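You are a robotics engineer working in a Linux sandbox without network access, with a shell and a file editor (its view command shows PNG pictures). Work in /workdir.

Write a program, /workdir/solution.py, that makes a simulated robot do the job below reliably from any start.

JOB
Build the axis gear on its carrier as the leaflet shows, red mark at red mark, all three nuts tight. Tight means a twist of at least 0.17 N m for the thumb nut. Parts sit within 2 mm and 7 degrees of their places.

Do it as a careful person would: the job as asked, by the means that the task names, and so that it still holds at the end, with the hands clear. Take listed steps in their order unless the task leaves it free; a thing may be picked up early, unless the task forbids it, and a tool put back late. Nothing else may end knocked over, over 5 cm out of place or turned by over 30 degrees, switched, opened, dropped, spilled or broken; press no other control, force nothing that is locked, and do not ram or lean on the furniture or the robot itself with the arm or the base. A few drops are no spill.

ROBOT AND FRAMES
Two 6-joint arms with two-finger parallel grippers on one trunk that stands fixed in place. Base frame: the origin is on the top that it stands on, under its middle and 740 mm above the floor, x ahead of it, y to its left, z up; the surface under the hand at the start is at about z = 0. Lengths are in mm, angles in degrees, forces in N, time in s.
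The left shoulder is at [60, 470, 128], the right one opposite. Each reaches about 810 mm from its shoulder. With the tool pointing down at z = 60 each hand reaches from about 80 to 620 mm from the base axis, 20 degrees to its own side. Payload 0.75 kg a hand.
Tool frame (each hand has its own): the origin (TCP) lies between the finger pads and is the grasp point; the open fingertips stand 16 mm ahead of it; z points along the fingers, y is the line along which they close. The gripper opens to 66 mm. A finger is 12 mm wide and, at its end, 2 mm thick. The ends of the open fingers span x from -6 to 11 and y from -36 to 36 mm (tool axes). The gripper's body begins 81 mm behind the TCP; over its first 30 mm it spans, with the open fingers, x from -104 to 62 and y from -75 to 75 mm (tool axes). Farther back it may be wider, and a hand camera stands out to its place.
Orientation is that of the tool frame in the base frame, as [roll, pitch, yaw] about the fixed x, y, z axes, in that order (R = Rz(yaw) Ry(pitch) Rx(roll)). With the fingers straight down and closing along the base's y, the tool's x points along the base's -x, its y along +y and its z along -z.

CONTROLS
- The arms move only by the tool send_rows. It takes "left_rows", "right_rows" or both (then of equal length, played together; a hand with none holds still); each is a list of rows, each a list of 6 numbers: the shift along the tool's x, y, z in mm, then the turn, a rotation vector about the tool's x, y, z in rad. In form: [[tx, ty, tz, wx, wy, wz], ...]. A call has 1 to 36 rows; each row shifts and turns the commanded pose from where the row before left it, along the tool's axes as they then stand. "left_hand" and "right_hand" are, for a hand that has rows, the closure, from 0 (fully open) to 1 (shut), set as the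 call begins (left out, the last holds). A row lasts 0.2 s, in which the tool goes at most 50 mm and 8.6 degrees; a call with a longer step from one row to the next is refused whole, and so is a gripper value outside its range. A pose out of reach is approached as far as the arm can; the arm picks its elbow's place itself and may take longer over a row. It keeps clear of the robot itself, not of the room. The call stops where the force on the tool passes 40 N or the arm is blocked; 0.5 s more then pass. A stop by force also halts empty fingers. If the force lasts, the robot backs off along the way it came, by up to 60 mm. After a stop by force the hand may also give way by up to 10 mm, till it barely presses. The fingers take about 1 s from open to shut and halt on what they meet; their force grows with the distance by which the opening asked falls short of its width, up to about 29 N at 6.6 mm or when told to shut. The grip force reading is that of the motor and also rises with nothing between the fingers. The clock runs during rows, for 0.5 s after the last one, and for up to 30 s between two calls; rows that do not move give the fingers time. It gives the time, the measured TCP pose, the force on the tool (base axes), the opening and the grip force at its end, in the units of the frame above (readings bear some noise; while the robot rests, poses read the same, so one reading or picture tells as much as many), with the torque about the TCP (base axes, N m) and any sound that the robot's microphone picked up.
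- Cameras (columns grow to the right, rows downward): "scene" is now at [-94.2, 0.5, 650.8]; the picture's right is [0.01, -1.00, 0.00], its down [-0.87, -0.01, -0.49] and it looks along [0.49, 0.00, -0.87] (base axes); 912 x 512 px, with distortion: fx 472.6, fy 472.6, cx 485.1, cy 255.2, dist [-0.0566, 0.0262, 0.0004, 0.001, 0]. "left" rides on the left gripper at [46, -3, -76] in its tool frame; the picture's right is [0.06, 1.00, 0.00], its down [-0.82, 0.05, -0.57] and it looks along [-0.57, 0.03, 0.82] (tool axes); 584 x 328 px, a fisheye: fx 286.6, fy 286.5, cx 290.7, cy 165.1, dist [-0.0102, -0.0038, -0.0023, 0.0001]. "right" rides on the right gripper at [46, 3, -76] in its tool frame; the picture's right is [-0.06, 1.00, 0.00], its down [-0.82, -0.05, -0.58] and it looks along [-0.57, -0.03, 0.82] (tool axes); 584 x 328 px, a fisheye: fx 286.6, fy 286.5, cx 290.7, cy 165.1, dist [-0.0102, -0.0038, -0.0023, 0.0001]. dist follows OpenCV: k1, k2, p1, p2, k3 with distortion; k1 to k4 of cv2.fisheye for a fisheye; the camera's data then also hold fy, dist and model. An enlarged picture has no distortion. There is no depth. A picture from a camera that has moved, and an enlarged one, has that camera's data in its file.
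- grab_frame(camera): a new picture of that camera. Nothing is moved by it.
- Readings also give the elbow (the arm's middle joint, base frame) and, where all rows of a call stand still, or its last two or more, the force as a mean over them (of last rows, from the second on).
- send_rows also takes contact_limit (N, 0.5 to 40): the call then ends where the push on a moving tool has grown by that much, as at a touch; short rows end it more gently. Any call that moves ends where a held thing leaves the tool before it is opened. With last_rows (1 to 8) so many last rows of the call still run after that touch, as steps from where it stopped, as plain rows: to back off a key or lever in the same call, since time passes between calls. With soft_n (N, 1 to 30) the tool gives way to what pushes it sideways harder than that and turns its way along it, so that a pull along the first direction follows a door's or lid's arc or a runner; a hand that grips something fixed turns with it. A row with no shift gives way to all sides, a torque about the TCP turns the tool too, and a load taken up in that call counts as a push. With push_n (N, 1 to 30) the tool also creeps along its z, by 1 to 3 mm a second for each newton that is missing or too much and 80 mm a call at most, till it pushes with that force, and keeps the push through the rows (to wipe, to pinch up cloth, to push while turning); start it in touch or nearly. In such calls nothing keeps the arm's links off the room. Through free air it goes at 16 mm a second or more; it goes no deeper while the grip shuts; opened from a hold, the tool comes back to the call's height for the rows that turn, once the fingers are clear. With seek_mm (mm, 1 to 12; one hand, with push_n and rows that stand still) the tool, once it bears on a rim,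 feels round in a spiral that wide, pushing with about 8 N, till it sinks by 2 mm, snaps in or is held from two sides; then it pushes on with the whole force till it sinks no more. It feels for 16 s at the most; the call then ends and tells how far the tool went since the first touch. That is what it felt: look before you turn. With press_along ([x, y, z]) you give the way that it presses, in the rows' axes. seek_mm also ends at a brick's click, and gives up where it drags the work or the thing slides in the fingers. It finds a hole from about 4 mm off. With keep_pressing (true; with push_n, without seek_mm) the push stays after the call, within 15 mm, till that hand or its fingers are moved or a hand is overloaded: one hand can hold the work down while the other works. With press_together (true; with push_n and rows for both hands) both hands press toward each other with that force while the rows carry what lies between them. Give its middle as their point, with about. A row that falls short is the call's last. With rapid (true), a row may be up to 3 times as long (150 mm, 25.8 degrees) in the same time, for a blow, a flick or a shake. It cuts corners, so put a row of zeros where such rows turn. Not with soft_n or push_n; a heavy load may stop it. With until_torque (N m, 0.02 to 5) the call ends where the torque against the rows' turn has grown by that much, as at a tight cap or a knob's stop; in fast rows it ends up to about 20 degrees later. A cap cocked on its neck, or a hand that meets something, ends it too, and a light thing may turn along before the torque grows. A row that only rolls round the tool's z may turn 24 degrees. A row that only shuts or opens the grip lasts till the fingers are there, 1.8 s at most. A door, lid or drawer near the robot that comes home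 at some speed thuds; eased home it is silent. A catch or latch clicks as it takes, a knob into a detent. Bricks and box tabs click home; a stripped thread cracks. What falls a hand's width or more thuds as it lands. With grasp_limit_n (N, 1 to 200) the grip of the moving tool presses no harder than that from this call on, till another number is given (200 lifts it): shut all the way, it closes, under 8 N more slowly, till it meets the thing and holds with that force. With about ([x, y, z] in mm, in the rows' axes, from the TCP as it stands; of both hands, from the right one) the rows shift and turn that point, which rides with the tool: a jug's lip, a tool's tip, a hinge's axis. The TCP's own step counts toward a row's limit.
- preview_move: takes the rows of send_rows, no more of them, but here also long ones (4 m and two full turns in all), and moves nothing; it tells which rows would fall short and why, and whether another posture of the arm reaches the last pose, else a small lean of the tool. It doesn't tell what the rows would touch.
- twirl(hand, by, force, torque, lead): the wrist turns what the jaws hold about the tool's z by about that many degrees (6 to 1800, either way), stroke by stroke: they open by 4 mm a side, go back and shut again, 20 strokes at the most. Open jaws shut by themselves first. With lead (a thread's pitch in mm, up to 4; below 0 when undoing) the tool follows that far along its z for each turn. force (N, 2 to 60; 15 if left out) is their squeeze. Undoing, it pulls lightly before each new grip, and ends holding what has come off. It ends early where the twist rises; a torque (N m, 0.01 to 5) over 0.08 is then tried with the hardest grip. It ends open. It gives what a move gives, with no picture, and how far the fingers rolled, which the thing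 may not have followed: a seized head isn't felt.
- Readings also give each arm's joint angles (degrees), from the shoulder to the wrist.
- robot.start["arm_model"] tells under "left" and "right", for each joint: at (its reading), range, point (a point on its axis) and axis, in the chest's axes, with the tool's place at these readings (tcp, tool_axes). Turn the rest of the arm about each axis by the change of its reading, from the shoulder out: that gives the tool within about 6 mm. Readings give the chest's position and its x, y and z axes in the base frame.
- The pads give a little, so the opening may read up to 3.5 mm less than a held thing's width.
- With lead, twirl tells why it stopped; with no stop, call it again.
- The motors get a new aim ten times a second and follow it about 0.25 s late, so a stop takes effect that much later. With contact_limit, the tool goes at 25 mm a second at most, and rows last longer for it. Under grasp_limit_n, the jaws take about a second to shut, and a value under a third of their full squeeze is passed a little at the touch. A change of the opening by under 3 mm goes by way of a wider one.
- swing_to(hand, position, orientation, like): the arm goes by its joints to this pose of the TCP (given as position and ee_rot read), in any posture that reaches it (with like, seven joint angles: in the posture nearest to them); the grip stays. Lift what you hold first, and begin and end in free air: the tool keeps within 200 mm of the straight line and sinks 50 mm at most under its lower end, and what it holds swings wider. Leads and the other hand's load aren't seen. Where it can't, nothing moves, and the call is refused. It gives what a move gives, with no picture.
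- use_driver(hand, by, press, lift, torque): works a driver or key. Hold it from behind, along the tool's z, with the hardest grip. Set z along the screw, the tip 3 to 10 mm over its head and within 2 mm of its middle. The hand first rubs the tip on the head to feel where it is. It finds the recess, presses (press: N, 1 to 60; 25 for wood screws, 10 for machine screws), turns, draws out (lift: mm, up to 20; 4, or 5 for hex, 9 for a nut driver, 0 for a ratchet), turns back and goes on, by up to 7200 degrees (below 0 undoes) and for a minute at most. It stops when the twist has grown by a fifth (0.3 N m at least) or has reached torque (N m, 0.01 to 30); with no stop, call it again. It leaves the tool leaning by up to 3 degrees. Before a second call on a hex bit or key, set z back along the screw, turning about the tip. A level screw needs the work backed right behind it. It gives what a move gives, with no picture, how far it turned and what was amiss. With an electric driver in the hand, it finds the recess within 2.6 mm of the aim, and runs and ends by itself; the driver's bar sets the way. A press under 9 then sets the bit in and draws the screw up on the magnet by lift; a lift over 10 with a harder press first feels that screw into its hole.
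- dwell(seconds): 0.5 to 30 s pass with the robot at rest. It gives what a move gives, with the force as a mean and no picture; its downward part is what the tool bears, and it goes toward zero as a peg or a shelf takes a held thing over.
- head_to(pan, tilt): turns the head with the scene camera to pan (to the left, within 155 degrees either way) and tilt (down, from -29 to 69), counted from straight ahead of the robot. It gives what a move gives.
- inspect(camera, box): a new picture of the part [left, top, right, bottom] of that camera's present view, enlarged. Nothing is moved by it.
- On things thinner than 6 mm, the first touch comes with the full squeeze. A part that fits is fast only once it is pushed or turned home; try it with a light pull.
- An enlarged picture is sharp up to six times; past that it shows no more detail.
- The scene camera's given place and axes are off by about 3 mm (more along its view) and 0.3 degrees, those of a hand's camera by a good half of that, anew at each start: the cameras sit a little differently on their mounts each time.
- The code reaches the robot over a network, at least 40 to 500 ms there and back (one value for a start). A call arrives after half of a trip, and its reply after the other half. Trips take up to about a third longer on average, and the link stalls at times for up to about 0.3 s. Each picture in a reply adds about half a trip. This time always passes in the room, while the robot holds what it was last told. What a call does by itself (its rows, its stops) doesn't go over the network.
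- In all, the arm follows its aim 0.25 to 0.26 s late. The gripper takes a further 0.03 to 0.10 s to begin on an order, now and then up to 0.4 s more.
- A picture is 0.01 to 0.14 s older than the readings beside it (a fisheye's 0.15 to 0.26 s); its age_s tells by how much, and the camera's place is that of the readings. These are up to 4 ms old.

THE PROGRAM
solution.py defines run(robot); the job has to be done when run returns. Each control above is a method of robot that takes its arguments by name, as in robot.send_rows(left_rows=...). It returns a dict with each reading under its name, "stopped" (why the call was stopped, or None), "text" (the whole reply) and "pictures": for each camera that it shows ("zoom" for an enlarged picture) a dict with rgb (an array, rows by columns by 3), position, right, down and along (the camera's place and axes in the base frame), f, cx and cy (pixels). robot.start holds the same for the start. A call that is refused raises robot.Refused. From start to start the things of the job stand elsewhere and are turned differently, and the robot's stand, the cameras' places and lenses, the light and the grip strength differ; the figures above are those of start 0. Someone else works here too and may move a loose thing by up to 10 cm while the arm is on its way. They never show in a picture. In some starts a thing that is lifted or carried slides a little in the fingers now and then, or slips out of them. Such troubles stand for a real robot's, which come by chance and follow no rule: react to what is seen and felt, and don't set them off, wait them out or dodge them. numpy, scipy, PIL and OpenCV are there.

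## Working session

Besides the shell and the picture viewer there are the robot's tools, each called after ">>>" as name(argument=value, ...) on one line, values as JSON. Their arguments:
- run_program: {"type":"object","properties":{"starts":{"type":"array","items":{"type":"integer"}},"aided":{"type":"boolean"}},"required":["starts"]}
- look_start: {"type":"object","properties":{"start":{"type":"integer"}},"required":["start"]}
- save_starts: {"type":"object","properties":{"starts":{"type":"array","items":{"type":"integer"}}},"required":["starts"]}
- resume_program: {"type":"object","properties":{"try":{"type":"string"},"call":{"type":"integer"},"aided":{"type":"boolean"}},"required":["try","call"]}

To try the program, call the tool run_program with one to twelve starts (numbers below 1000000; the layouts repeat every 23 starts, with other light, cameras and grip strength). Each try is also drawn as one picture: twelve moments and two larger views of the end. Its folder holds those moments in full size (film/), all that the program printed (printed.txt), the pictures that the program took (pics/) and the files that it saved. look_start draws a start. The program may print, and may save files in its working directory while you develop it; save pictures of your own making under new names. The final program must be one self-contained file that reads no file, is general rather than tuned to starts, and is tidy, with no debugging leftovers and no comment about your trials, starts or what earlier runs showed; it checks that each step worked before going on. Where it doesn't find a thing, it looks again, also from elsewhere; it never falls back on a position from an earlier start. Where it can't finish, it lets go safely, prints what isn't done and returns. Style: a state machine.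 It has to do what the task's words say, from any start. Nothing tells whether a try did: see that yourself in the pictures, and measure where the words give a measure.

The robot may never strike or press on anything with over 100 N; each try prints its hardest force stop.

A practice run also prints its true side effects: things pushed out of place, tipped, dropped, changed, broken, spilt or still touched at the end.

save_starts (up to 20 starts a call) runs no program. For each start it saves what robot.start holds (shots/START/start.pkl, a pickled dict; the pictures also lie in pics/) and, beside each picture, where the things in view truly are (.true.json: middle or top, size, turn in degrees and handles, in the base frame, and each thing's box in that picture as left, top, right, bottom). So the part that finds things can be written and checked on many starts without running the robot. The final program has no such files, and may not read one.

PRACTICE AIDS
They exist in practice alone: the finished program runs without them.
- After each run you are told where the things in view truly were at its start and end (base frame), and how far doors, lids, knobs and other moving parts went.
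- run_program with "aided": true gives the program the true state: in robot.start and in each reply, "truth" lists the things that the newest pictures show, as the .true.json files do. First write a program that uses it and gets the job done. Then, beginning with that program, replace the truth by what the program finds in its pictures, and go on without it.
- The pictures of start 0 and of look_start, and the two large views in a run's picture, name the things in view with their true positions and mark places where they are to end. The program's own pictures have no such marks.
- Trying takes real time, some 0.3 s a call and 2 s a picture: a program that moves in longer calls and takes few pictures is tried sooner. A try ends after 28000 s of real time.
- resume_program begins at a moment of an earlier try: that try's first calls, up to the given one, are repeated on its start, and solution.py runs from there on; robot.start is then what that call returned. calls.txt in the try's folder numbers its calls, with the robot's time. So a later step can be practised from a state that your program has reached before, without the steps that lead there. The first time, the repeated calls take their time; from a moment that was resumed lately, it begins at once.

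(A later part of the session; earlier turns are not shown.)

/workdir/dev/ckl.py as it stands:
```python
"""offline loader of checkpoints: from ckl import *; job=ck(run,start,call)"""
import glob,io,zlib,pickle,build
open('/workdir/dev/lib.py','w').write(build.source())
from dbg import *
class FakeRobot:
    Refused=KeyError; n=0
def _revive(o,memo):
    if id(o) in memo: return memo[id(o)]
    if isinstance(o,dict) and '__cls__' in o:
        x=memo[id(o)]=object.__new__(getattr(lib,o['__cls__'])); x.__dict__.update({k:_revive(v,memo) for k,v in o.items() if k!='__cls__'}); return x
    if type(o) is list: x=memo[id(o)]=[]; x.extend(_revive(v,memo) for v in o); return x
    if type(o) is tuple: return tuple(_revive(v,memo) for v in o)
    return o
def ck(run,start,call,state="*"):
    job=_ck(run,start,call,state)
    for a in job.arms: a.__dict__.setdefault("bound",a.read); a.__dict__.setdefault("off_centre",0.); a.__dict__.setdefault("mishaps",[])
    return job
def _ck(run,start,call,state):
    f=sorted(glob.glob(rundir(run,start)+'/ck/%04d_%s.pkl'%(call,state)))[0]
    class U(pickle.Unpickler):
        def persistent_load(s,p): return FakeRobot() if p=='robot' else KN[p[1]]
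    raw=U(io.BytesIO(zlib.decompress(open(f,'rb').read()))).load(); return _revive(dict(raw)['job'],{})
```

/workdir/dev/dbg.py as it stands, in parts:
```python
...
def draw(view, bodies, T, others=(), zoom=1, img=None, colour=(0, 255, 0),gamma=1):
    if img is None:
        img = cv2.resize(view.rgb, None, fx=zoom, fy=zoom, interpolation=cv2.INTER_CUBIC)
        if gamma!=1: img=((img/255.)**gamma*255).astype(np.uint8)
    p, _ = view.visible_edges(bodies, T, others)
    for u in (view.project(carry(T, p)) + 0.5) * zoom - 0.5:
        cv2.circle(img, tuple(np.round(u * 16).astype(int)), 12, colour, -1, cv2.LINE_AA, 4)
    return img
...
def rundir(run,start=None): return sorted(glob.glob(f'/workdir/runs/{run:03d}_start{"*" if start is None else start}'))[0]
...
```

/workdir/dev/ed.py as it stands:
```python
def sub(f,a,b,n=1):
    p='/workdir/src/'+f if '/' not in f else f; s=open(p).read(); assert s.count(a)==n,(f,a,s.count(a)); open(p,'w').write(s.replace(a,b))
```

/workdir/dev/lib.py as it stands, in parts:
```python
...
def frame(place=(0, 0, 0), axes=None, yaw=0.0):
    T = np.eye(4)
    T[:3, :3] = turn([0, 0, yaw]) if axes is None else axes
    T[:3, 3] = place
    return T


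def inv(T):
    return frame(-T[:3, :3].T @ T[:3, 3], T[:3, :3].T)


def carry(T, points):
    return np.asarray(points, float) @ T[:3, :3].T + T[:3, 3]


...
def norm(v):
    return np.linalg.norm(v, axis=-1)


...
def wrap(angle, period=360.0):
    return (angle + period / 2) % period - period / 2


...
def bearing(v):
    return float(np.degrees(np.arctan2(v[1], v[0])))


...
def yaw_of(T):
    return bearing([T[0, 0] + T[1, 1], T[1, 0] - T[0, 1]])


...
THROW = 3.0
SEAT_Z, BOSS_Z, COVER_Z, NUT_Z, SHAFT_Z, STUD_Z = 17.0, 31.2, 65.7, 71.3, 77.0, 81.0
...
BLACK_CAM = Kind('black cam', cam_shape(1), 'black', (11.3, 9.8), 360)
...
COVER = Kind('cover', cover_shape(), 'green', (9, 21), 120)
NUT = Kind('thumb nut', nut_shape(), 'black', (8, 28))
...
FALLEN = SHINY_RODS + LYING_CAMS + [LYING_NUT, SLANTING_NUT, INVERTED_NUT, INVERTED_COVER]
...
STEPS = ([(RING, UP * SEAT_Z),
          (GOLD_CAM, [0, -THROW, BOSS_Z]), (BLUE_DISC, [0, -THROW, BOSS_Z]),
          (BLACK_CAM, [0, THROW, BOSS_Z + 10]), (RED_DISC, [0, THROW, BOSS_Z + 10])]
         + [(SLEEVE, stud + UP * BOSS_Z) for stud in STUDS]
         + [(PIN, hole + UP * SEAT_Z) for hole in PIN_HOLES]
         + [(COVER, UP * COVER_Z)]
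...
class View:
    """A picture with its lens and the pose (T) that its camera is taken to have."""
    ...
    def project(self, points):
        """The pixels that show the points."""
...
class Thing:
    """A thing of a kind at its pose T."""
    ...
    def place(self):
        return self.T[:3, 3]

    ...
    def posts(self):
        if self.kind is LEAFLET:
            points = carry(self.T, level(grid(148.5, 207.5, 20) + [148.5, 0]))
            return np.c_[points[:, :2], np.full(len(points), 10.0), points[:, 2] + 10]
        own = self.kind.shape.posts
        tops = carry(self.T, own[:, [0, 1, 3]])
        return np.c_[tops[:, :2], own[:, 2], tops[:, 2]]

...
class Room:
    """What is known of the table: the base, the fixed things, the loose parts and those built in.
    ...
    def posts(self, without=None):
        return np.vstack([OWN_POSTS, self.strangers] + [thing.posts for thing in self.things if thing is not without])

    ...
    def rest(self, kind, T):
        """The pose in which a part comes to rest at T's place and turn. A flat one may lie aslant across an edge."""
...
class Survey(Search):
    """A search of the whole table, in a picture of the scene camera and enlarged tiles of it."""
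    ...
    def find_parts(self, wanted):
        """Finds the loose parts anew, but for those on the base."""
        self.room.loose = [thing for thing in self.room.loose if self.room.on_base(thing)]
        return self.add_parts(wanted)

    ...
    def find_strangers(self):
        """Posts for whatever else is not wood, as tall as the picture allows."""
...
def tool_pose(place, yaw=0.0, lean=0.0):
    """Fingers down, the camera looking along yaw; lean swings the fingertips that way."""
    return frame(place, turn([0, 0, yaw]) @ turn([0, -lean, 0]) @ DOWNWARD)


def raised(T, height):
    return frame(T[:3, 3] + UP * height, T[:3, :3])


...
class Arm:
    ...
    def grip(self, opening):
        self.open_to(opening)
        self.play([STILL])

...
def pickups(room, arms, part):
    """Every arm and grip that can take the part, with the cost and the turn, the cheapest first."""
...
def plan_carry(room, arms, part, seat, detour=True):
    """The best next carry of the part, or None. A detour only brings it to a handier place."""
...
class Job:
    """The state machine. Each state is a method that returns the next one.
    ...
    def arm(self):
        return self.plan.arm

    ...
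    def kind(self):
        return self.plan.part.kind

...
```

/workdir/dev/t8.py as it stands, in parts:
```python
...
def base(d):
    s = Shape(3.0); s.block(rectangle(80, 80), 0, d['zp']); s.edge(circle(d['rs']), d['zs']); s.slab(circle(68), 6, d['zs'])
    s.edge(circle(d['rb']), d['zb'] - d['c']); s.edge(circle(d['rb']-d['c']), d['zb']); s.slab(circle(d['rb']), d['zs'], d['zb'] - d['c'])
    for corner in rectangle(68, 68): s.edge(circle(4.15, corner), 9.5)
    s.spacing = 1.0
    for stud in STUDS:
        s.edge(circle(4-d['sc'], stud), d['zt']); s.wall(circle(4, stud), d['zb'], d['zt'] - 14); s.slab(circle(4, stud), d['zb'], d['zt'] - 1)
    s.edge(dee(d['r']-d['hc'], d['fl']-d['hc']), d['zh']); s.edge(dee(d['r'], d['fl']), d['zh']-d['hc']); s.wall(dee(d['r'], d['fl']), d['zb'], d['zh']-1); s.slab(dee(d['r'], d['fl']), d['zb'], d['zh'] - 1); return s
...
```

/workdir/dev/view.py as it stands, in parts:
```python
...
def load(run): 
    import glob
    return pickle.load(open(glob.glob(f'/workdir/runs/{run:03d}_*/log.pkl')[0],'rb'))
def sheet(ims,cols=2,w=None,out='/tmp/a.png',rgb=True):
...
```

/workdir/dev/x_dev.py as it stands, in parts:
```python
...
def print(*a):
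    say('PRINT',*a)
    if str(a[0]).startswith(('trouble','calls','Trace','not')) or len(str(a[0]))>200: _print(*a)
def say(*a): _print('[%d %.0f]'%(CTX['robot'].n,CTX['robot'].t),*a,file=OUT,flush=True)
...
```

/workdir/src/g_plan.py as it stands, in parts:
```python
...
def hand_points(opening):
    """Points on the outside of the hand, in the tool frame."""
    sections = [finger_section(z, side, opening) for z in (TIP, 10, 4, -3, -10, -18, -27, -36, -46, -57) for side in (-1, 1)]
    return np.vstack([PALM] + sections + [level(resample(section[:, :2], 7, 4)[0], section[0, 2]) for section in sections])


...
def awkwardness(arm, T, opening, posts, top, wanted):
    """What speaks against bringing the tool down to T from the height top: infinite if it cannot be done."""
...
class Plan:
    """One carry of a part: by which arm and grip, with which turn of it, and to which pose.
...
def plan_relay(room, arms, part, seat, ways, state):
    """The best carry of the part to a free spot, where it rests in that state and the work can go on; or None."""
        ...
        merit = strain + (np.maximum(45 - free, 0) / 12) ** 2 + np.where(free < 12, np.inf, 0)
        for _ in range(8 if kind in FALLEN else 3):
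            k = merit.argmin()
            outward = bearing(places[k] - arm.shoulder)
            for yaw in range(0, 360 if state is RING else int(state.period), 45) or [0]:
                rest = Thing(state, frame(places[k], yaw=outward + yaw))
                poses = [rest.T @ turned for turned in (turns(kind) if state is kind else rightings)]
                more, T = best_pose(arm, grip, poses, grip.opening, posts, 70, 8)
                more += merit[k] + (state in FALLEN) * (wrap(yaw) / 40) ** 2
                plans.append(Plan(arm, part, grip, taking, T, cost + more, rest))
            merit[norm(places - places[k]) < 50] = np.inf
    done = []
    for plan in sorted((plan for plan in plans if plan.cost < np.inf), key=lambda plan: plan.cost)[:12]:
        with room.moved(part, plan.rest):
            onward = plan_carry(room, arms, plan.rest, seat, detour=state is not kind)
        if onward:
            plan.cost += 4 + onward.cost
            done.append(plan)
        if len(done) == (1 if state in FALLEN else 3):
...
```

```bash
cd /workdir; cat src/f_arm.py; cat dev/dbg.py; cat dev/x_dev.py; cat dev/mk.py
```

```text
# ---------------------------------------------------------------- arms

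UPPER_ARM, FOREARM, HAND_LENGTH = float(np.hypot(300, 60)), 300.0, 200.0
KINK = bearing([300, 60])
JOINT_RANGE = np.array([[-170, -98, 24, -60, 15, -166], [170, 66, 170, 60, 120, 166]], float)
JAW = 66.0
DOWNWARD = np.diag([-1.0, 1.0, -1.0])
STILL = [0.0] * 6
PIVOT = np.array([4.0, 0.0, 0.0])
RUN_UP = np.array([0.85, 1.0, 1.0, -1.3, 1.2, 1.6])
SAG = np.array([[0, 0, 0], [0.03, -0.9, 0], [-0.75, 0.35, 0], [0, 0, 0.2], [0.2, -0.4, 0], [0, 0, 0]])
DRAG = np.array([0.22, 0.35, 0.48, 0.15, 0.2, 0.3])
DOUBT = 1.5


# Cross-sections of a finger: z, x from and to, and y from and to (outward from its pad).
FINGER = np.array([[15.5, -0.5, 9.7, 0, 2], [0, -5.5, 12, 0, 8], [-20, -13, 17, 1.5, 17], [-43, -22, 23, 4, 24],
                   [-55, -26, 28, 6, 27], [-72, -26, 28, 6, 27]])


def finger_section(z, side, opening, margin=0.0):
    """Corners, in the tool frame, of a finger's cross-section."""
    x0, x1, y0, y1 = (np.interp(-z, -FINGER[:, 0], FINGER[:, k]) + margin * (-1) ** k for k in (1, 2, 3, 4))
    return np.array([[x, side * (opening / 2 + y), z] for x, y in ((x0, y0), (x1, y0), (x1, y1), (x0, y1))])


def tool_pose(place, yaw=0.0, lean=0.0):
    """Fingers down, the camera looking along yaw; lean swings the fingertips that way."""
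    return frame(place, turn([0, 0, yaw]) @ turn([0, -lean, 0]) @ DOWNWARD)


def raised(T, height):
    return frame(T[:3, 3] + UP * height, T[:3, :3])


def lag(q, way):
    """How far the command must lie beyond joints q that arrive briskly from the given side."""
    reach = UPPER_ARM * np.sin(np.radians(q[1] + KINK)) + FOREARM * np.sin(np.radians(q[1] + q[2]))
    return SAG @ [1, reach / 500, q[3] / 30] + DRAG * way


class Arm:
    """One arm. Joint vectors are in the motors' readings; poses are true ones unless called read.

    Mishaps are the poses for which the arm was bound when something went wrong in the present step.
    """
    ERROR_SPREAD = np.array([0.7, 0.7, 0.7, 3, 3, 3, 6, 6, 4, 2, 2, 2, 0.25, 0.25, 0.25])

    def __init__(self, robot, side):
        self.robot, self.side = robot, side
        self.sign = 1 if side == 'right' else -1
        self.shoulder = SHOULDERS[side]
        self.errors = np.zeros(15)
        self.sightings, self.mishaps, self.off_centre = [], [], 0.0
        self.take(robot.start)
        self.bound = self.read
        self.lens = robot.start['pictures'][side]
        self.mount = inv(self.read) @ View(self.lens).T
        self.closure, self.wall, self.habit = 0.0, np.inf, np.zeros(6)
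        self.forget()
        self.lose_track()

    # kinematics

    def forward(self, q):
        s = self.sign
        base = turn([0, 0, s * q[0]])
        fore = base @ turn([0, q[1] + q[2], 0])
        hand = fore @ turn([0, 0, s * q[3]]) @ turn([0, q[4], 0]) @ turn([0, 0, s * q[5]])
        elbow = self.shoulder + base @ turn([0, q[1] + KINK, 0])[:, 2] * UPPER_ARM
        return frame(elbow + fore[:, 2] * FOREARM + hand[:, 2] * HAND_LENGTH, hand)

    def backward(self, T):
        """Joints of the elbow-up posture at T, or None."""
        wrist = T[:3, 3] - HAND_LENGTH * T[:3, 2] - self.shoulder
        cosine = (wrist @ wrist - UPPER_ARM ** 2 - FOREARM ** 2) / (2 * UPPER_ARM * FOREARM)
        if abs(cosine) > 1:
            return None
        bend = np.arccos(cosine)
        upper = bearing([wrist[2], norm(wrist[:2])]) - bearing([UPPER_ARM + FOREARM * cosine, FOREARM * np.sin(bend)])
        q = [bearing(wrist), upper - KINK, np.degrees(bend) + KINK]
        hand = (turn([0, 0, q[0]]) @ turn([0, q[1] + q[2], 0])).T @ T[:3, :3]
        q += [bearing(hand[:, 2]), np.degrees(np.arccos(hand[2, 2])), bearing([-hand[2, 0], hand[2, 1]])]
        return np.array(q) * [self.sign, 1, 1, self.sign, 1, self.sign]

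    def pose_at(self, q):
        return frame(self.errors[6:9]) @ self.forward(q + self.errors[:6]) @ frame([0, self.off_centre, 0])

    def camera_at(self, q, errors=None):
        errors = self.errors if errors is None else errors
        return nudge(frame(errors[6:9]) @ self.forward(q + errors[:6]) @ self.mount, errors[9:])

    def joints_for(self, T, roll=None):
        """Joints that bring the tool to T (or to its place and axis, with this roll); None if out of range."""
        q = self.backward(frame(-self.errors[6:9]) @ T @ frame([0, -self.off_centre, 0]))
        if q is None:
            return None
        q -= self.errors[:6]
        q[5] = wrap(q[5]) if roll is None else roll
        return q if self.allows(q) else None

    def allows(self, q):
        """Whether the joints are in range and the elbow keeps off the wall at this arm's side."""
        elbow = abs(self.shoulder[1]) - UPPER_ARM * np.sin(np.radians(q[1] + KINK)) * np.sin(np.radians(q[0]))
        return elbow < self.wall - 55 and ((q >= JOINT_RANGE[0]) & (q <= JOINT_RANGE[1])).all()

    @property
    def pose(self):
        return self.pose_at(self.q)

    # readings

    def take(self, reply):
        """Takes over the readings of a reply. The joint angles are refined by the tool's pose, which is read more finely."""
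        side = self.side
        self.reply, self.width = reply, reply[side + '_grip_width']
        self.push, self.twist = reply[side + '_contact_force'][2], reply[side + '_torque'][2]
        axes = Rotation.from_euler('xyz', reply[side + '_ee_rot'], degrees=True).as_matrix()
        self.read = frame(reply[side + '_position'], axes)
        q = np.delete(reply[side + '_joint angles'], 2)
        T = self.forward(q)
        J = np.stack([step_between(T, self.forward(q + d)) / 0.01 for d in np.eye(6) * 0.01], 1)
        self.q = q + np.linalg.solve(J.T @ J + np.eye(6), J.T @ step_between(T, self.read))

    def look(self, place, radius):
        """A picture of the hand camera once the arm is at rest, enlarged to a ball of that radius."""
        self.take(self.robot.dwell(seconds=0.5))
        lens = View(self.lens)
        lens.T = self.camera_at(self.q)
        view = View(self.robot.inspect(camera=self.side, box=lens.box(place, radius))['pictures']['zoom'])
        view.q, view.offset = self.q, inv(self.forward(self.q) @ self.mount) @ view.T
        view.T = self.camera_at(view.q) @ view.offset
        for side in (-1, 1):
            for levels in ((16.5, 0), (0, -20), (-20, -43), (-43, -55, -62)):
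                view.cover(carry(self.pose, np.vstack([finger_section(z, side, self.width, 0.8) for z in levels])))
        return view

    def calibrate(self, view, seen, base):
        """Improves the arm's errors by a view that shows the base, whose pose is known, at the pose seen."""
        self.sightings.append((view.q, view.offset @ inv(view.T) @ seen))

        def misfit(errors):
            steps = [step_between(base, self.camera_at(q, errors) @ T) for q, T in self.sightings[-24:]]
            return np.r_[np.ravel(steps / np.array([0.5, 0.5, 0.7, 0.2, 0.2, 0.2])), errors / self.ERROR_SPREAD]
        self.errors = least_squares(misfit, self.errors, loss='soft_l1', f_scale=2.0, max_nfev=12).x

    # moves

    def solve(self, T, roll=None):
        q = self.joints_for(T, roll)
        if q is None:
            raise Trouble('a pose is out of reach')
        return q

    def line(self, start, goal, stride):
        """Joint vectors along the straight line from one to another, with a shorter first and last step."""
        A, B = self.pose_at(start), self.pose_at(goal)
        swing = max(norm(step_between(A, B)[3:]), np.abs(goal - start)[[0, 5]].max())
        steps = max(norm(B[:3, 3] - A[:3, 3]) / stride, swing / min(stride / 2.5, 18))
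        shares = np.r_[0.5, np.ones(int(steps)), 0.5] if steps > 0.6 else np.ones(1)
        path = []
        for k in np.cumsum(shares)[:-1] / shares.sum():
            z = unit(A[:3, 2] * (1 - k) + B[:3, 2] * k)
            y = unit(np.cross(z, [1, 0, 0]))
            T = frame(A[:3, 3] * (1 - k) + B[:3, 3] * k, np.c_[np.cross(y, z), y, z])
            between = start * (1 - k) + goal * k
            q = self.joints_for(T, between[5])
            path.append(between if q is None else q)
        return path + [goal]

    def path(self, poses, stride, start=None):
        """Joint vectors through the poses in straight lines, with a pause at each corner."""
        path = [self.aim if start is None else start]
        for q in map(self.solve, poses):
            if np.abs(q - path[-1]).max() > 0.01:
                path += path[1:][-1:] + self.line(path[-1], q, stride)
        return path[1:] or path

    def swoop(self, goal, rise, stride, beyond=0.0):
        """A path from rise above the goal down through it, on which each joint always arrives from the same side."""
        heights = np.linspace(rise, -beyond, max(3, int((rise + beyond) / stride) + 1) + 1)
        down, bottom = np.array([self.solve(raised(goal, height)) for height in heights]), self.solve(goal)
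        idle = np.abs(bottom - down[0]) < 0.6
        down[:, idle] = bottom[idle]
        here = self.pose_at(self.aim)
        short = goal[2, 3] + rise - here[2, 3]
        up = self.path([raised(here, short)], 25.0) if short > 3 else []
        return up + [down[0] - idle * RUN_UP * k for k in (1, 1, 0.67, 0.33)] + list(down)

    @property
    def roll(self):
        """The wrist's aim, counted clockwise from above."""
        return self.sign * self.aim[5]

    def orbit(self, places, rolls):
        """A path on which the upright hand has the middle of its pads at these places, with these rolls."""
        rolled = [self.solve(tool_pose(place), self.sign * roll) for place, roll in zip(places, rolls)]
        return [self.solve(frame(place, self.pose_at(q)[:3, :3]) @ frame(-PIVOT), q[5]) for place, q in zip(places, rolled)]

    def stroke(self, roll, sink):
        """A path that rolls the hand about its pads up to that roll, sinking meanwhile."""
        shares = np.linspace(0, 1, int(abs(roll - self.roll) / 23) + 2)[1:]
        start = carry(self.pose_at(self.aim), PIVOT)
        return self.orbit(start - np.outer(shares, UP * sink), self.roll + shares * (roll - self.roll))

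    def hop(self, place, roll):
        """A path that rolls the hand back through the air; its pads always come down on the place in the same way."""
        shares = np.linspace(0, 1, max(4, int(abs(roll + 92 - self.roll) / 23) + 1) + 1)[1:]
        start, back = carry(self.pose_at(self.aim), PIVOT), np.array([3, 2, 1, 0])
        rising = start + np.outer(np.minimum(1, shares * len(shares) / 3.5), place + UP * 12 - start)
        return self.orbit([*rising, *(place + np.outer(back, UP * 3.3))],
                          [*(self.roll + shares * (roll + 92 - self.roll)), *(roll + 23 * back)])

    def rows(self, path, dragging):
        """Rows that lead the joints along the path, each commanded ahead by its lag."""
        rows = []
        for q in path:
            self.way = np.where(np.abs(q - self.aim) > 0.04, np.sign(q - self.aim), self.way) * dragging
            self.aim = q
            goal = self.forward(q + lag(q, self.way) + self.trim)
            step = step_between(self.command, goal)
            for left in range(int(max(norm(step[:3]) / 120, norm(step[3:]) / 24)) + 1, 0, -1):
                step = step_between(self.command, goal) / left
                rows.append([*map(float, step[:3]), *map(float, np.radians(step[3:]))])
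                self.command = nudge(self.command, step)
        return rows

    def open_to(self, opening):
        """Sets the opening that the next call begins with."""
        self.closure = float(np.clip(1 - opening / JAW, 0, 1))

    def play(self, rows, **options):
        """Plays the rows. Tells whether nothing stopped them."""
        for first in range(0, len(rows), 36):
            orders = {self.side + '_rows': rows[first:first + 36], self.side + '_hand': self.closure}
            self.take(self.robot.send_rows(**orders, **options))
            if self.reply['stopped'] or 'out of reach' in self.reply['text']:
                self.lose_track()
                return False
        return True

    def follow(self, path, dragging=True, **options):
        self.parked = False
        rows = self.rows(path, dragging)
        long = any(norm(np.array(row[:3])) > 49 or norm(np.array(row[3:])) > 0.147 for row in rows)
        return self.play(rows, rapid=bool(long), **options)

    def go(self, path, dragging=True):
        if not self.follow(path, dragging):
            raise Trouble(f'the {self.side} arm fell short: {self.reply["stopped"] or "out of reach"}')

    def grip(self, opening):
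        self.open_to(opening)
        self.play([STILL])

    def lose_track(self):
        """Guesses the command from where the arm stands, after a call that left it unknown."""
        self.way, self.on_track, self.parked = np.zeros(6), False, False
        self.aim = np.clip(self.q, JOINT_RANGE[0] + 1, JOINT_RANGE[1] - 1)
        self.command = self.forward(self.q + lag(self.q, self.way) + self.trim)

    def regain_track(self):
        """Makes the command known again by naming a pose outright. The hand must be in free air."""
        T = self.forward(self.aim + lag(self.aim, self.way) + self.trim)
        angles = Rotation.from_matrix(T[:3, :3]).as_euler('xyz', degrees=True)
        self.take(self.robot.swing_to(hand=self.side, position=T[:3, 3].tolist(), orientation=angles.tolist(),
                                      like=np.insert(self.aim, 2, 0).tolist()))
        self.command, self.on_track = T, True

    def miss(self, point):
        """How far a point of the tool has come to rest from its aim."""
        return carry(self.pose, point) - carry(self.pose_at(self.aim), point)

    def forget(self, doubt=DOUBT):
        """Drops the trim, which holds for one place only; doubt is how far the next miss counts against its scatter."""
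        self.trim, self.doubt = self.habit, doubt

    def mend(self):
        """Takes what the joints fell short of their aim into the next command, and a share of it into all later ones."""
        short, gain = self.aim - self.q, self.doubt / (self.doubt + 1)
        if self.doubt == DOUBT:
            self.habit = self.habit + 0.3 * np.clip(short, -1, 1)
        self.trim, self.doubt = self.trim + gain * short, gain + 0.15
import pickle,glob,json,numpy as np,cv2
from view import sheet,load
import lib; from lib import *
np.set_printoptions(suppress=True,linewidth=200,precision=2)
def draw(view, bodies, T, others=(), zoom=1, img=None, colour=(0, 255, 0),gamma=1):
    if img is None:
        img = cv2.resize(view.rgb, None, fx=zoom, fy=zoom, interpolation=cv2.INTER_CUBIC)
        if gamma!=1: img=((img/255.)**gamma*255).astype(np.uint8)
    p, _ = view.visible_edges(bodies, T, others)
    for u in (view.project(carry(T, p)) + 0.5) * zoom - 0.5:
        cv2.circle(img, tuple(np.round(u * 16).astype(int)), 12, colour, -1, cv2.LINE_AA, 4)
    return img
def truth(k): return json.load(open(f'/workdir/shots/{k%23}/pics/000_scene.true.json'))['things']
def rundir(run,start=None): return sorted(glob.glob(f'/workdir/runs/{run:03d}_start{"*" if start is None else start}'))[0]
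def log(run,start=None):
    d=rundir(run,start); L=pickle.load(open(d+'/log.pkl','rb'))
    for i,l in enumerate(L): l['dir']=d; l['i']=i
    return L
def vw(l):
    v=View(dict(l['pic'],rgb=cv2.imread(l['dir']+'/'+l['file'])[:,:,::-1])); v.covered=cv2.imdecode(l['covered'],0); return v
def shade(v,img=None):
    img=(v.rgb if img is None else img).copy(); m=cv2.resize(v.covered,img.shape[1::-1])
    cv2.drawContours(img,cv2.findContours(m,cv2.RETR_LIST,cv2.CHAIN_APPROX_SIMPLE)[0],-1,(255,0,255),1); return img
def scatter(x,y,c,title,yr=None,w=330,h=280):
    im=np.full((h,w,3),255,np.uint8); x=np.array(x,float); y=np.array(y,float); x0,x1=x.min(),x.max()+1e-9; y0,y1=yr or (y.min(),y.max())
    P=lambda a,b:(int(35+(a-x0)/(x1-x0)*(w-45)),int(h-20-(b-y0)/(y1-y0)*(h-40)))
    for g in np.linspace(y0,y1,11): cv2.line(im,P(x0,g),P(x1,g),(215,)*3); cv2.putText(im,'%.1f'%g,(0,P(0,g)[1]+4),0,.38,(0,0,0))
    for a,b,k in zip(x,y,c): cv2.circle(im,P(a,b),2,k,-1)
    cv2.putText(im,'%s  x %.2f..%.2f'%(title,x0,x1),(35,12),0,.42,(0,0,0)); return im
KN={x.name:x for x in vars(lib).values() if isinstance(x,Kind)}
def named(L): return [(KN[n].shape,T) for n,T in L if n]
def show(run,start,ids,cols=3,w=500,fits=True,gamma=1):
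    L=log(run,start); ims=[]
    for i in ids:
        v=vw(L[i]); img=shade(v); img=((img/255.)**gamma*255).astype(np.uint8)
        for f,c in zip(L[i]['fits'][-3:] if fits else [],[(0,255,0),(255,255,0),(0,255,255)]): img=draw(v,named(f['bodies']),f['T'],named(f['others']),img=img,colour=c)
        cv2.putText(img,'%d %s'%(i,L[i]['tag']),(5,20),0,.7,(255,255,255),2); ims.append(img)
    sheet(ims,cols,w)
def show2(items,cols=3,w=560,gamma=.8,last=2,start=False):
    ims=[]
    for run,st,ids in items:
        L=log(run,st)
        for i in ids:
            v=vw(L[i]); img=shade(v); img=((img/255.)**gamma*255).astype(np.uint8)
            for f in L[i]['fits'][-last:] if last else []:
                base=f['bodies'][0][0]=='base'; img=draw(v,named(f['bodies']),f['T'],named(f['others']),img=img,colour=(0,255,255) if base else (0,255,0))
                if start and not base: img=draw(v,named(f['bodies']),f['start'],named(f['others']),img=img,colour=(255,0,0))
            cv2.putText(img,'%d/%d %s'%(st,i,L[i]['tag']),(5,20),0,.7,(255,255,255),2); ims.append(img)
    sheet(ims,cols,w)
# ---- dev harness: logs, checkpoints
import pickle,time,os,sys,json,traceback,zlib,io
np.set_printoptions(suppress=True,linewidth=200,precision=2)
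LOG=[]; OUT=open('trace.txt','w'); CTX={}
_print=print
def print(*a):
    say('PRINT',*a)
    if str(a[0]).startswith(('trouble','calls','Trace','not')) or len(str(a[0]))>200: _print(*a)
def say(*a): _print('[%d %.0f]'%(CTX['robot'].n,CTX['robot'].t),*a,file=OUT,flush=True)
class Spy:
    def __init__(s,r,n): s.r=r; s.n=n; s.start=r.start; s.Refused=r.Refused; s.t=0
    def __getattr__(s,k):
        def f(**a):
            s.n+=1; rep=getattr(s.r,k)(**a); s.t=rep.get('t',s.t) or s.t
            odd=[x for x in a if x in('push_n','seek_mm','contact_limit')]
            if k not in('dwell','send_rows','inspect','grab_frame','swing_to','head_to') or rep['stopped'] or odd or any(w in rep['text'] for w in('ound','short','reach')): say('  TEXT',k,rep['stopped'],'|',brief(rep['text']))
            return rep
        return f
def brief(t): return ' / '.join(l for l in t.splitlines() if not l.startswith(('t:','left_','right_','chest','head pan')))[:600]
def keep(tag,view,**k):
    os.makedirs('v',exist_ok=True); name='v/%04d_%s.jpg'%(len(LOG),tag.replace(' ','_')); cv2.imwrite(name,view.rgb[:,:,::-1],[cv2.IMWRITE_JPEG_QUALITY,97,cv2.IMWRITE_JPEG_SAMPLING_FACTOR,cv2.IMWRITE_JPEG_SAMPLING_FACTOR_444])
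    view.entry=dict(tag=tag,file=name,call=CTX['robot'].n,fits=[],covered=cv2.imencode('.png',view.covered)[1],pic=dict(f=view.focal[0],fy=view.focal[1],cx=view.centre[0],cy=view.centre[1],model=view.model,dist=view.dist,position=view.T[:3,3],right=view.T[:3,0],down=view.T[:3,1],along=view.T[:3,2]),**k)
    LOG.append(view.entry)
KINDS={k.name:k for k in list(globals().values()) if isinstance(k,Kind)}; SHN={id(k.shape):n for n,k in KINDS.items()}
def wrapm(cls,name,after):
    old=getattr(cls,name)
    def new(self,*a,**k):
        r=old(self,*a,**k); after(self,r,*a,**k); return r
    new.__name__=name; setattr(cls,name,new)
def _look(self,v,*a,**k): keep(CTX.get('state','')+'_'+CTX.get('kind',''),v,tool=self.pose,q=self.q,width=self.width,side=self.side); say('  look',len(LOG)-1)
wrapm(Arm,'look',_look)
def _fit(self,r,views,bodies,start,spread,others=(),*a,**k):
    e=getattr(views[0],'entry',None)
    if e is not None:
        e['fits'].append(dict(bodies=[(SHN.get(id(s)),T) for s,T in bodies],others=[(SHN.get(id(s)),T) for s,T in others],start=start,T=self.T,share=self.share,spread=spread))
        if not CTX.get('mute'): say('    fit',SHN.get(id(bodies[0][0])),'share %.2f n %d'%(self.share,self.count),step_between(start,self.T))
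wrapm(Fit,'__init__',_fit)
def _miss(self,r,p): say('  miss',r,'dq',self.q-self.aim,'F',np.array(self.reply[self.side+'_contact_force']))
wrapm(Arm,'miss',_miss)
wrapm(Arm,'grip',lambda self,r,o,**k:say('  grip',o,'->',self.width,self.reply[self.side+'_grip_force']))
class P(pickle.Pickler):
    def persistent_id(s,o): return 'robot' if isinstance(o,Spy) else ('kind',o.name) if isinstance(o,Kind) else None
    def reducer_override(s,o):
        if type(o).__name__ in CLASSES and not isinstance(o,type): return (dict,([('__cls__',type(o).__name__)],),None,None,iter(o.__dict__.items()))
        return NotImplemented
def _fs(self,T): say('  SEAT',self.kind.name,step_between(self.plan.goal,T[0]) if T else None)
wrapm(Job,'find_at_seat',_fs)
def _sv(self,r,room,whole,tiles):
    for v in [whole]+tiles: keep('survey',v)
wrapm(Survey,'__init__',_sv)
wrapm(Survey,'find_parts',lambda self,r,w:say('  FOUND',' | '.join('%s %.0f %.0f %.0f s%.2f'%(t.kind.name,*t.place,t.score) for t in self.room.loose),'|| rest',' '.join('%s %.2f'%(t.kind.name,t.score) for t in sorted(r,key=lambda t:-t.score) if not any(map(t.clashes,self.room.loose)))[:150]))
wrapm(Survey,'find_lodged',lambda self,r,k,p:say('  LODGED',' | '.join('%s %s lean %.0f s%.2f'%(t.kind.name,t.place,lean_of(t.T),t.score) for t in self.room.loose if t.kind is k)))
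CLASSES=('Job','Arm','Room','Thing','Plan','Grip')
def revive(o,memo):
    if id(o) in memo: return memo[id(o)]
    if isinstance(o,dict) and '__cls__' in o:
        x=memo[id(o)]=object.__new__(globals()[o['__cls__']]); x.__dict__.update({k:revive(v,memo) for k,v in o.items() if k!='__cls__'}); return x
    if type(o) is list: x=memo[id(o)]=[]; x.extend(revive(v,memo) for v in o); return x
    if type(o) is tuple: return tuple(revive(v,memo) for v in o)
    return o
def load_job(path,spy):
    class U(pickle.Unpickler):
        def persistent_load(s,p): return spy if p=='robot' else KINDS[p[1]]
    raw=U(io.BytesIO(zlib.decompress(open(path,'rb').read()))).load(); d=dict(raw); d['job']=revive(raw['job'],{}); return d
def checkpoint(job,name):
    os.makedirs('ck',exist_ok=True)
    for a in job.arms:
        a.reply={k:v for k,v in a.reply.items() if k!='pictures'}; a.lens=dict(a.lens,rgb=np.zeros_like(a.lens['rgb']))
    b=io.BytesIO(); P(b).dump(dict(job=job,state=name,n=job.robot.n)); open('ck/%04d_%s.pkl'%(job.robot.n,name),'wb').write(zlib.compress(b.getvalue(),1))
def enter(job,name):
    CTX['state']=name; CTX['kind']=job.steps[0][0].name if job.steps else ''
    p=job.plan
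    say('==',name,CTX['kind'],*( (p.arm.side,'lean',p.grip.lean,'cost %.1f'%p.cost,'relay %s'%p.rest.place if p.rest else '',p.part.kind.name,p.part.place) if name=='approach' else ()))
    checkpoint(job,name); pickle.dump(LOG,open('log.pkl','wb'))
    if CTX.get('stop') and CTX['stop'](job,name): raise SystemExit
def instrument(names):
    for n in names:
        def mk(n,old):
            def new(self,*a): enter(self,n); return old(self,*a)
            new.__name__=n; return new
        setattr(Job,n,mk(n,getattr(Job,n)))
import inspect as _i
instrument(STATES)
def run(robot):
    spy=CTX['robot']=Spy(robot,0); CTX['stop']=globals().get('STOP'); t0=time.time()
    try:
        if RESUME:
            d=load_job(RESUME,spy); job=d['job']; spy.n=d['n']; state=getattr(job,globals().get('AT') or d['state'])
            for k,v in Job.__dict__.get('DEFAULTS',{}).items(): job.__dict__.setdefault(k,v)
            if 'PATCH' in globals(): PATCH(job)
        else:
            job=Job(spy); state=job.begin
            if 'PATCH0' in globals(): PATCH0(job)
        job.run(state)
    except SystemExit: pass
    except Exception: say(traceback.format_exc()); print(traceback.format_exc()[-400:])
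    pickle.dump(LOG,open('log.pkl','wb')); print('calls',spy.n,'real %.0f s'%(time.time()-t0),'left',len(job.steps))

_bf=best_fit
def best_fit(view,kind,poses,*a):
    CTX['mute']=1; f=_bf(view,kind,poses,*a); CTX['mute']=0; e=getattr(view,'entry',None)
    if e is not None:
        F=e['fits'][-8:]; n=[x for x in F if x['bodies'][0][0]==kind.name and x['T'] is not f.T]; e['fits']=[x for x in e['fits'] if not any(x is y for y in n)]; e['fits'][-1]['start']=poses[0]
        say('    best',kind.name,'share %.2f n %d'%(f.share,f.count),step_between(poses[0],f.T),'rivals',' '.join('%.2f@%.0f'%(x['share'],norm(x['T'][:3,3]-f.T[:3,3])) for x in n if norm(x['T'][:3,3]-f.T[:3,3])>.7))
    return f

_follow=Arm.follow
def follow(arm,path,*a,**k):
    ok=_follow(arm,path,*a,**k)
    if CTX.get('state') in('tighten','screw'): say('   ','turn' if arm.closure==1 else 'back','pos',arm.pose[:3,3],'d',arm.pose[:3,3]-arm.pose_at(path[-1])[:3,3],'q6 %.1f/%.1f'%(arm.q[5],path[-1][5]),'w',arm.width,'Fz',arm.push,'Tz',arm.reply[arm.side+'_torque'][2])
    return ok
Arm.follow=follow
wrapm(Job,'over_the_stud',lambda self,r:say('  STUD',r,(inv(self.seen)@self.arm.pose@self.held)[:3,3]-self.steps[0][1]))
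_rel=Job.release
def release(self):
    if self.kind is NUT: say('TWISTS',np.array(self.twists))
    return _rel(self)
Job.release=release
"""python mk.py [RUN[_START] CALL] [--stop EXPR] [--at STATE] [--x file]: dev build, optionally resuming a checkpoint"""
import sys,glob,re,argparse,build
ap=argparse.ArgumentParser(); ap.add_argument('run',nargs='?'); ap.add_argument('call',nargs='?',type=int); ap.add_argument('--stop'); ap.add_argument('--at'); ap.add_argument('--x'); a=ap.parse_args()
s=build.source(); open('/workdir/dev/lib.py','w').write(s)
job=s[s.index('    # states'):]; job=job[:job.index('\ndef run(')] if '\ndef run(' in job else job
states=sorted(set(re.findall(r'def (\w+)\(self\):',job))&set(re.findall(r'self\.(\w+)\b(?![(.\[])',s)+['begin']))
ck=None
if a.run:
    r=a.run.split('_'); d=sorted(glob.glob('/workdir/runs/%03d_start%s'%(int(r[0]),r[1] if len(r)>1 else '*')))[0]
    ck=sorted(glob.glob(d+'/ck/%04d_*.pkl'%a.call),key=lambda f:__import__('os').path.getmtime(f))[0]; print(ck)
s+='\n\nSTATES=%r\nRESUME=%r\nAT=%r\n'%(states,ck,a.at)+('STOP=lambda job,name: %s\n'%a.stop if a.stop else '')
if a.x: s+=open('/workdir/dev/'+a.x).read()
s+=open('/workdir/dev/x_dev.py').read()
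open('/workdir/solution.py','w').write(s); compile(s,'s','exec'); print(states)
```

```bash
cd /workdir/dev; cat > t75.py <<'E'
from ckl import *
import sys,time
def pv(d,n):
    f=glob.glob(d+'/pics/%03d_*.json'%n)[0]; j=json.load(open(f)); j['rgb']=cv2.imread(f[:-4]+'png')[:,:,::-1]; return View(j)
def surveys(d):
    return sorted(int(f.split('/')[-1][:3]) for f in glob.glob(d+'/pics/*_scene.json'))
if __name__=='__main__':
    d=rundir(33,207); ids=surveys(d); print(ids)
    ids=[i for i in ids if glob.glob(d+'/pics/%03d_zoom.json'%(i+12))]
    room=Room(); V=[pv(d,ids[0]+k) for k in range(13)]; Survey(room,V[0],V[1:])
    for i in ids[-3:]:
        V=[pv(d,i+k) for k in range(13)]; S=Survey(room,V[0],V[1:]); room.loose=[]; f=S.find_parts([COVER,NUT,NUT,NUT])
        print(i,[(t.kind.name,t.place.round(),round(t.score,2),round(yaw_of(t.T))) for t in f])
    S.find_strangers()
    job=ck(32,109,int(sorted(glob.glob(rundir(32,109)+'/ck/*_choose.pkl'))[0].split('/')[-1][:4]),'choose')
    t=[t for t in room.loose if t.kind.part is COVER][0]
    room.built=[Thing(k,room.base.T@frame(p)) for k,p in STEPS[:15]]
    seat=room.base.T@frame(STEPS[15][1]); t0=time.time()
    print([(round(w[0]),w[1].side,w[2].lean) for w in pickups(room,job.arms,t)])
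    p=plan_carry(room,job.arms,t,seat); print(time.time()-t0,p and (p.arm.side,p.grip.lean,round(p.cost),p.rest.kind.name,p.rest.place))
    v=min(V[1:13],key=lambda v:norm(v.project(t.place)-v.size/2)); sheet([draw(v,t.kind.body,t.T)],1,900)
E
python t75.py
```

```text
[0, 8, 260, 443, 464, 485, 506, 527, 548, 567, 588, 609, 630]Traceback (most recent call last):
  File "/workdir/dev/t75.py", line 10, in <module>
    room=Room(); V=[pv(d,ids[0]+k) for k in range(13)]; Survey(room,V[0],V[1:])
                    ~~^^^^^^^^^^^^
  File "/workdir/dev/t75.py", line 4, in pv
    f=glob.glob(d+'/pics/%03d_*.json'%n)[0]; j=json.load(open(f)); j['rgb']=cv2.imread(f[:-4]+'png')[:,:,::-1]; return View(j)
      ~~~~~~~~~~~~~~~~~~~~~~~~~~~~~~~~~~^^^
IndexError: list index out of range
```

```bash
cd /workdir/dev; sed -i "s/ids=\[i for i in ids if glob/ids=[i for i in ids[1:] if glob/" t75.py; python t75.py
```

```text
[0, 8, 260, 443, 464, 485, 506, 527, 548, 567, 588, 609, 630]
588 [('cover', array([ 360., -124.,    5.]), np.float64(0.5), 71), ('cover', array([ 360., -124.,    5.]), np.float64(0.5), 71), ('cover', array([ 364., -126.,    0.]), np.float64(0.52), 71), ('thumb nut', array([ 314., -451.,    0.]), np.float64(0.8), 0), ('thumb nut', array([ 355., -417.,    0.]), np.float64(0.81), 0), ('thumb nut', array([ 390., -298.,    0.]), np.float64(0.79), 0), ('lying thumb nut', array([ 316., -453.,    0.]), np.float64(0.54), -48), ('lying thumb nut', array([ 357., -419.,    0.]), np.float64(0.55), -43), ('lying thumb nut', array([ 392., -299.,    0.]), np.float64(0.51), -32), ('slanting thumb nut', array([ 358., -420.,    0.]), np.float64(0.43), -43), ('inverted cover', array([ 352., -122.,    0.]), np.float64(0.69), 71)]
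609 [('cover', array([ 360., -124.,    5.]), np.float64(0.5), 71), ('cover', array([ 360., -124.,    5.]), np.float64(0.5), 71), ('cover', array([ 364., -126.,    0.]), np.float64(0.51), 71), ('thumb nut', array([ 314., -451.,    0.]), np.float64(0.8), 0), ('thumb nut', array([ 355., -417.,    0.]), np.float64(0.81), 0), ('thumb nut', array([ 390., -298.,    0.]), np.float64(0.79), 0), ('lying thumb nut', array([ 316., -453.,    0.]), np.float64(0.54), -48), ('lying thumb nut', array([ 357., -419.,    0.]), np.float64(0.55), -43), ('lying thumb nut', array([ 392., -299.,    0.]), np.float64(0.51), -32), ('slanting thumb nut', array([ 358., -419.,    0.]), np.float64(0.43), -43), ('inverted cover', array([ 352., -122.,    0.]), np.float64(0.69), 71)]
630 [('cover', array([ 374., -132.,    4.]), np.float64(0.54), 67), ('cover', array([ 377., -134.,    0.]), np.float64(0.55), 67), ('cover', array([ 373., -132.,    4.]), np.float64(0.56), 68), ('cover', array([ 377., -133.,    0.]), np.float64(0.57), 68), ('thumb nut', array([ 314., -451.,    0.]), np.float64(0.8), 0), ('thumb nut', array([ 355., -417.,    0.]), np.float64(0.81), 0), ('thumb nut', array([ 390., -298.,    0.]), np.float64(0.79), 0), ('lying thumb nut', array([ 316., -453.,    0.]), np.float64(0.54), -48), ('lying thumb nut', array([ 357., -419.,    0.]), np.float64(0.55), -43), ('lying thumb nut', array([ 392., -299.,    0.]), np.float64(0.51), -32), ('slanting thumb nut', array([ 358., -419.,    0.]), np.float64(0.44), -43), ('inverted cover', array([ 365., -129.,    0.]), np.float64(0.77), 67)]
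[(0, 'right', 0), (0, 'right', -10), (0, 'right', 0), (1, 'right', 10), (1, 'right', 10), (1, 'right', -10), (2, 'right', 20), (2, 'right', 20), (2, 'right', -20), (5, 'right', 30), (5, 'right', -30), (13, 'right', -20), (14, 'right', 30), (15, 'right', -30), (18, 'right', 42), (63, 'left', 30), (76, 'left', -30), (79, 'right', 50)]
1.9283368587493896 ('right', 0, 17, 'inverted cover', array([ 120.  , -213.53,    0.  ]))
```

```bash
cd /workdir/dev; python - <<'E'
from ed import sub
sub('g_plan.py',"""                more += merit[k] + (state in FALLEN) * (wrap(yaw) / 40) ** 2
""","""                more += merit[k] + (state in FALLEN) * (wrap(yaw) / 40) ** 2
                T = raised(T, max(0, 2 - carry(T @ grip.T, hand_points(grip.opening))[:, 2].min()))
""")
E
cat > x_exp11.py <<'E'
import os
START=int(os.getcwd().split('start')[-1]); RNG=np.random.default_rng(START)
def PATCH0(job):
    job.steps=[STEPS[1 if START%2 else 3],STEPS[15]]
    if START%2==0: job.steps[0]=(BLACK_CAM,[0,THROW,BOSS_Z])
    oc=Job.choose; osd=Job.set_down; todo=[job.steps[0][0]]*2+[COVER]*3
    def choose(self):
        room,kind=self.room,self.steps[0][0]
        parts=[t for t in room.loose if t.kind is kind]
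        if kind not in todo or not parts: return oc(self)
        part=parts[0]; posts=room.posts(part); self.troubles=0
        ways=pickups(room,self.arms,part); steep=[w for w in ways if w[2].lean==-40 and w[0]<25]
        if not steep:
            plan=plan_relay(room,self.arms,part,self.seat(),ways,kind); say('no steep way, relay'); todo.remove(kind)
            if not plan: return oc(self)
            self.plan=plan; return self.approach
        todo.remove(kind); cost,arm,grip,taking=steep[0]
        for n in range(3000):
            P=np.array([RNG.uniform(150,420),RNG.uniform(-300,300),0])
            if (norm(posts[:,:2]-P[:2])-posts[:,2]).min()<(55 if kind is COVER else 35): continue
            G=tool_pose(P,bearing(P-arm.shoulder)+RNG.uniform(-25,25),72 if kind is COVER else 50); T=G@inv(grip.T)
            T=raised(T,(RNG.uniform(3,14) if kind is COVER else 0)-carry(T,kind.shape.points)[:,2].min())
            if awkwardness(arm,T@grip.T,grip.opening,posts,70,8)<20: break
        else: say('no place'); return oc(self)
        self.plan=Plan(arm,part,grip,taking,T,0,Thing(kind,frame(P))); self.plan.injected=True; say('INJECT',kind.name,P); return self.approach
    def set_down(self):
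        r=osd(self); return self.survey if getattr(self.plan,'injected',0) else r
    choose.__name__='choose'; set_down.__name__='set_down'; Job.choose=choose; Job.set_down=set_down
E
python mk.py --x x_exp11.py --stop "name=='bring' and job.kind is COVER"
```

```text
['approach', 'begin', 'bring', 'calibrate', 'check', 'choose', 'finish', 'grasp', 'insert', 'let_go', 'recover', 'release', 'screw', 'search', 'set_down', 'survey', 'tighten']
```

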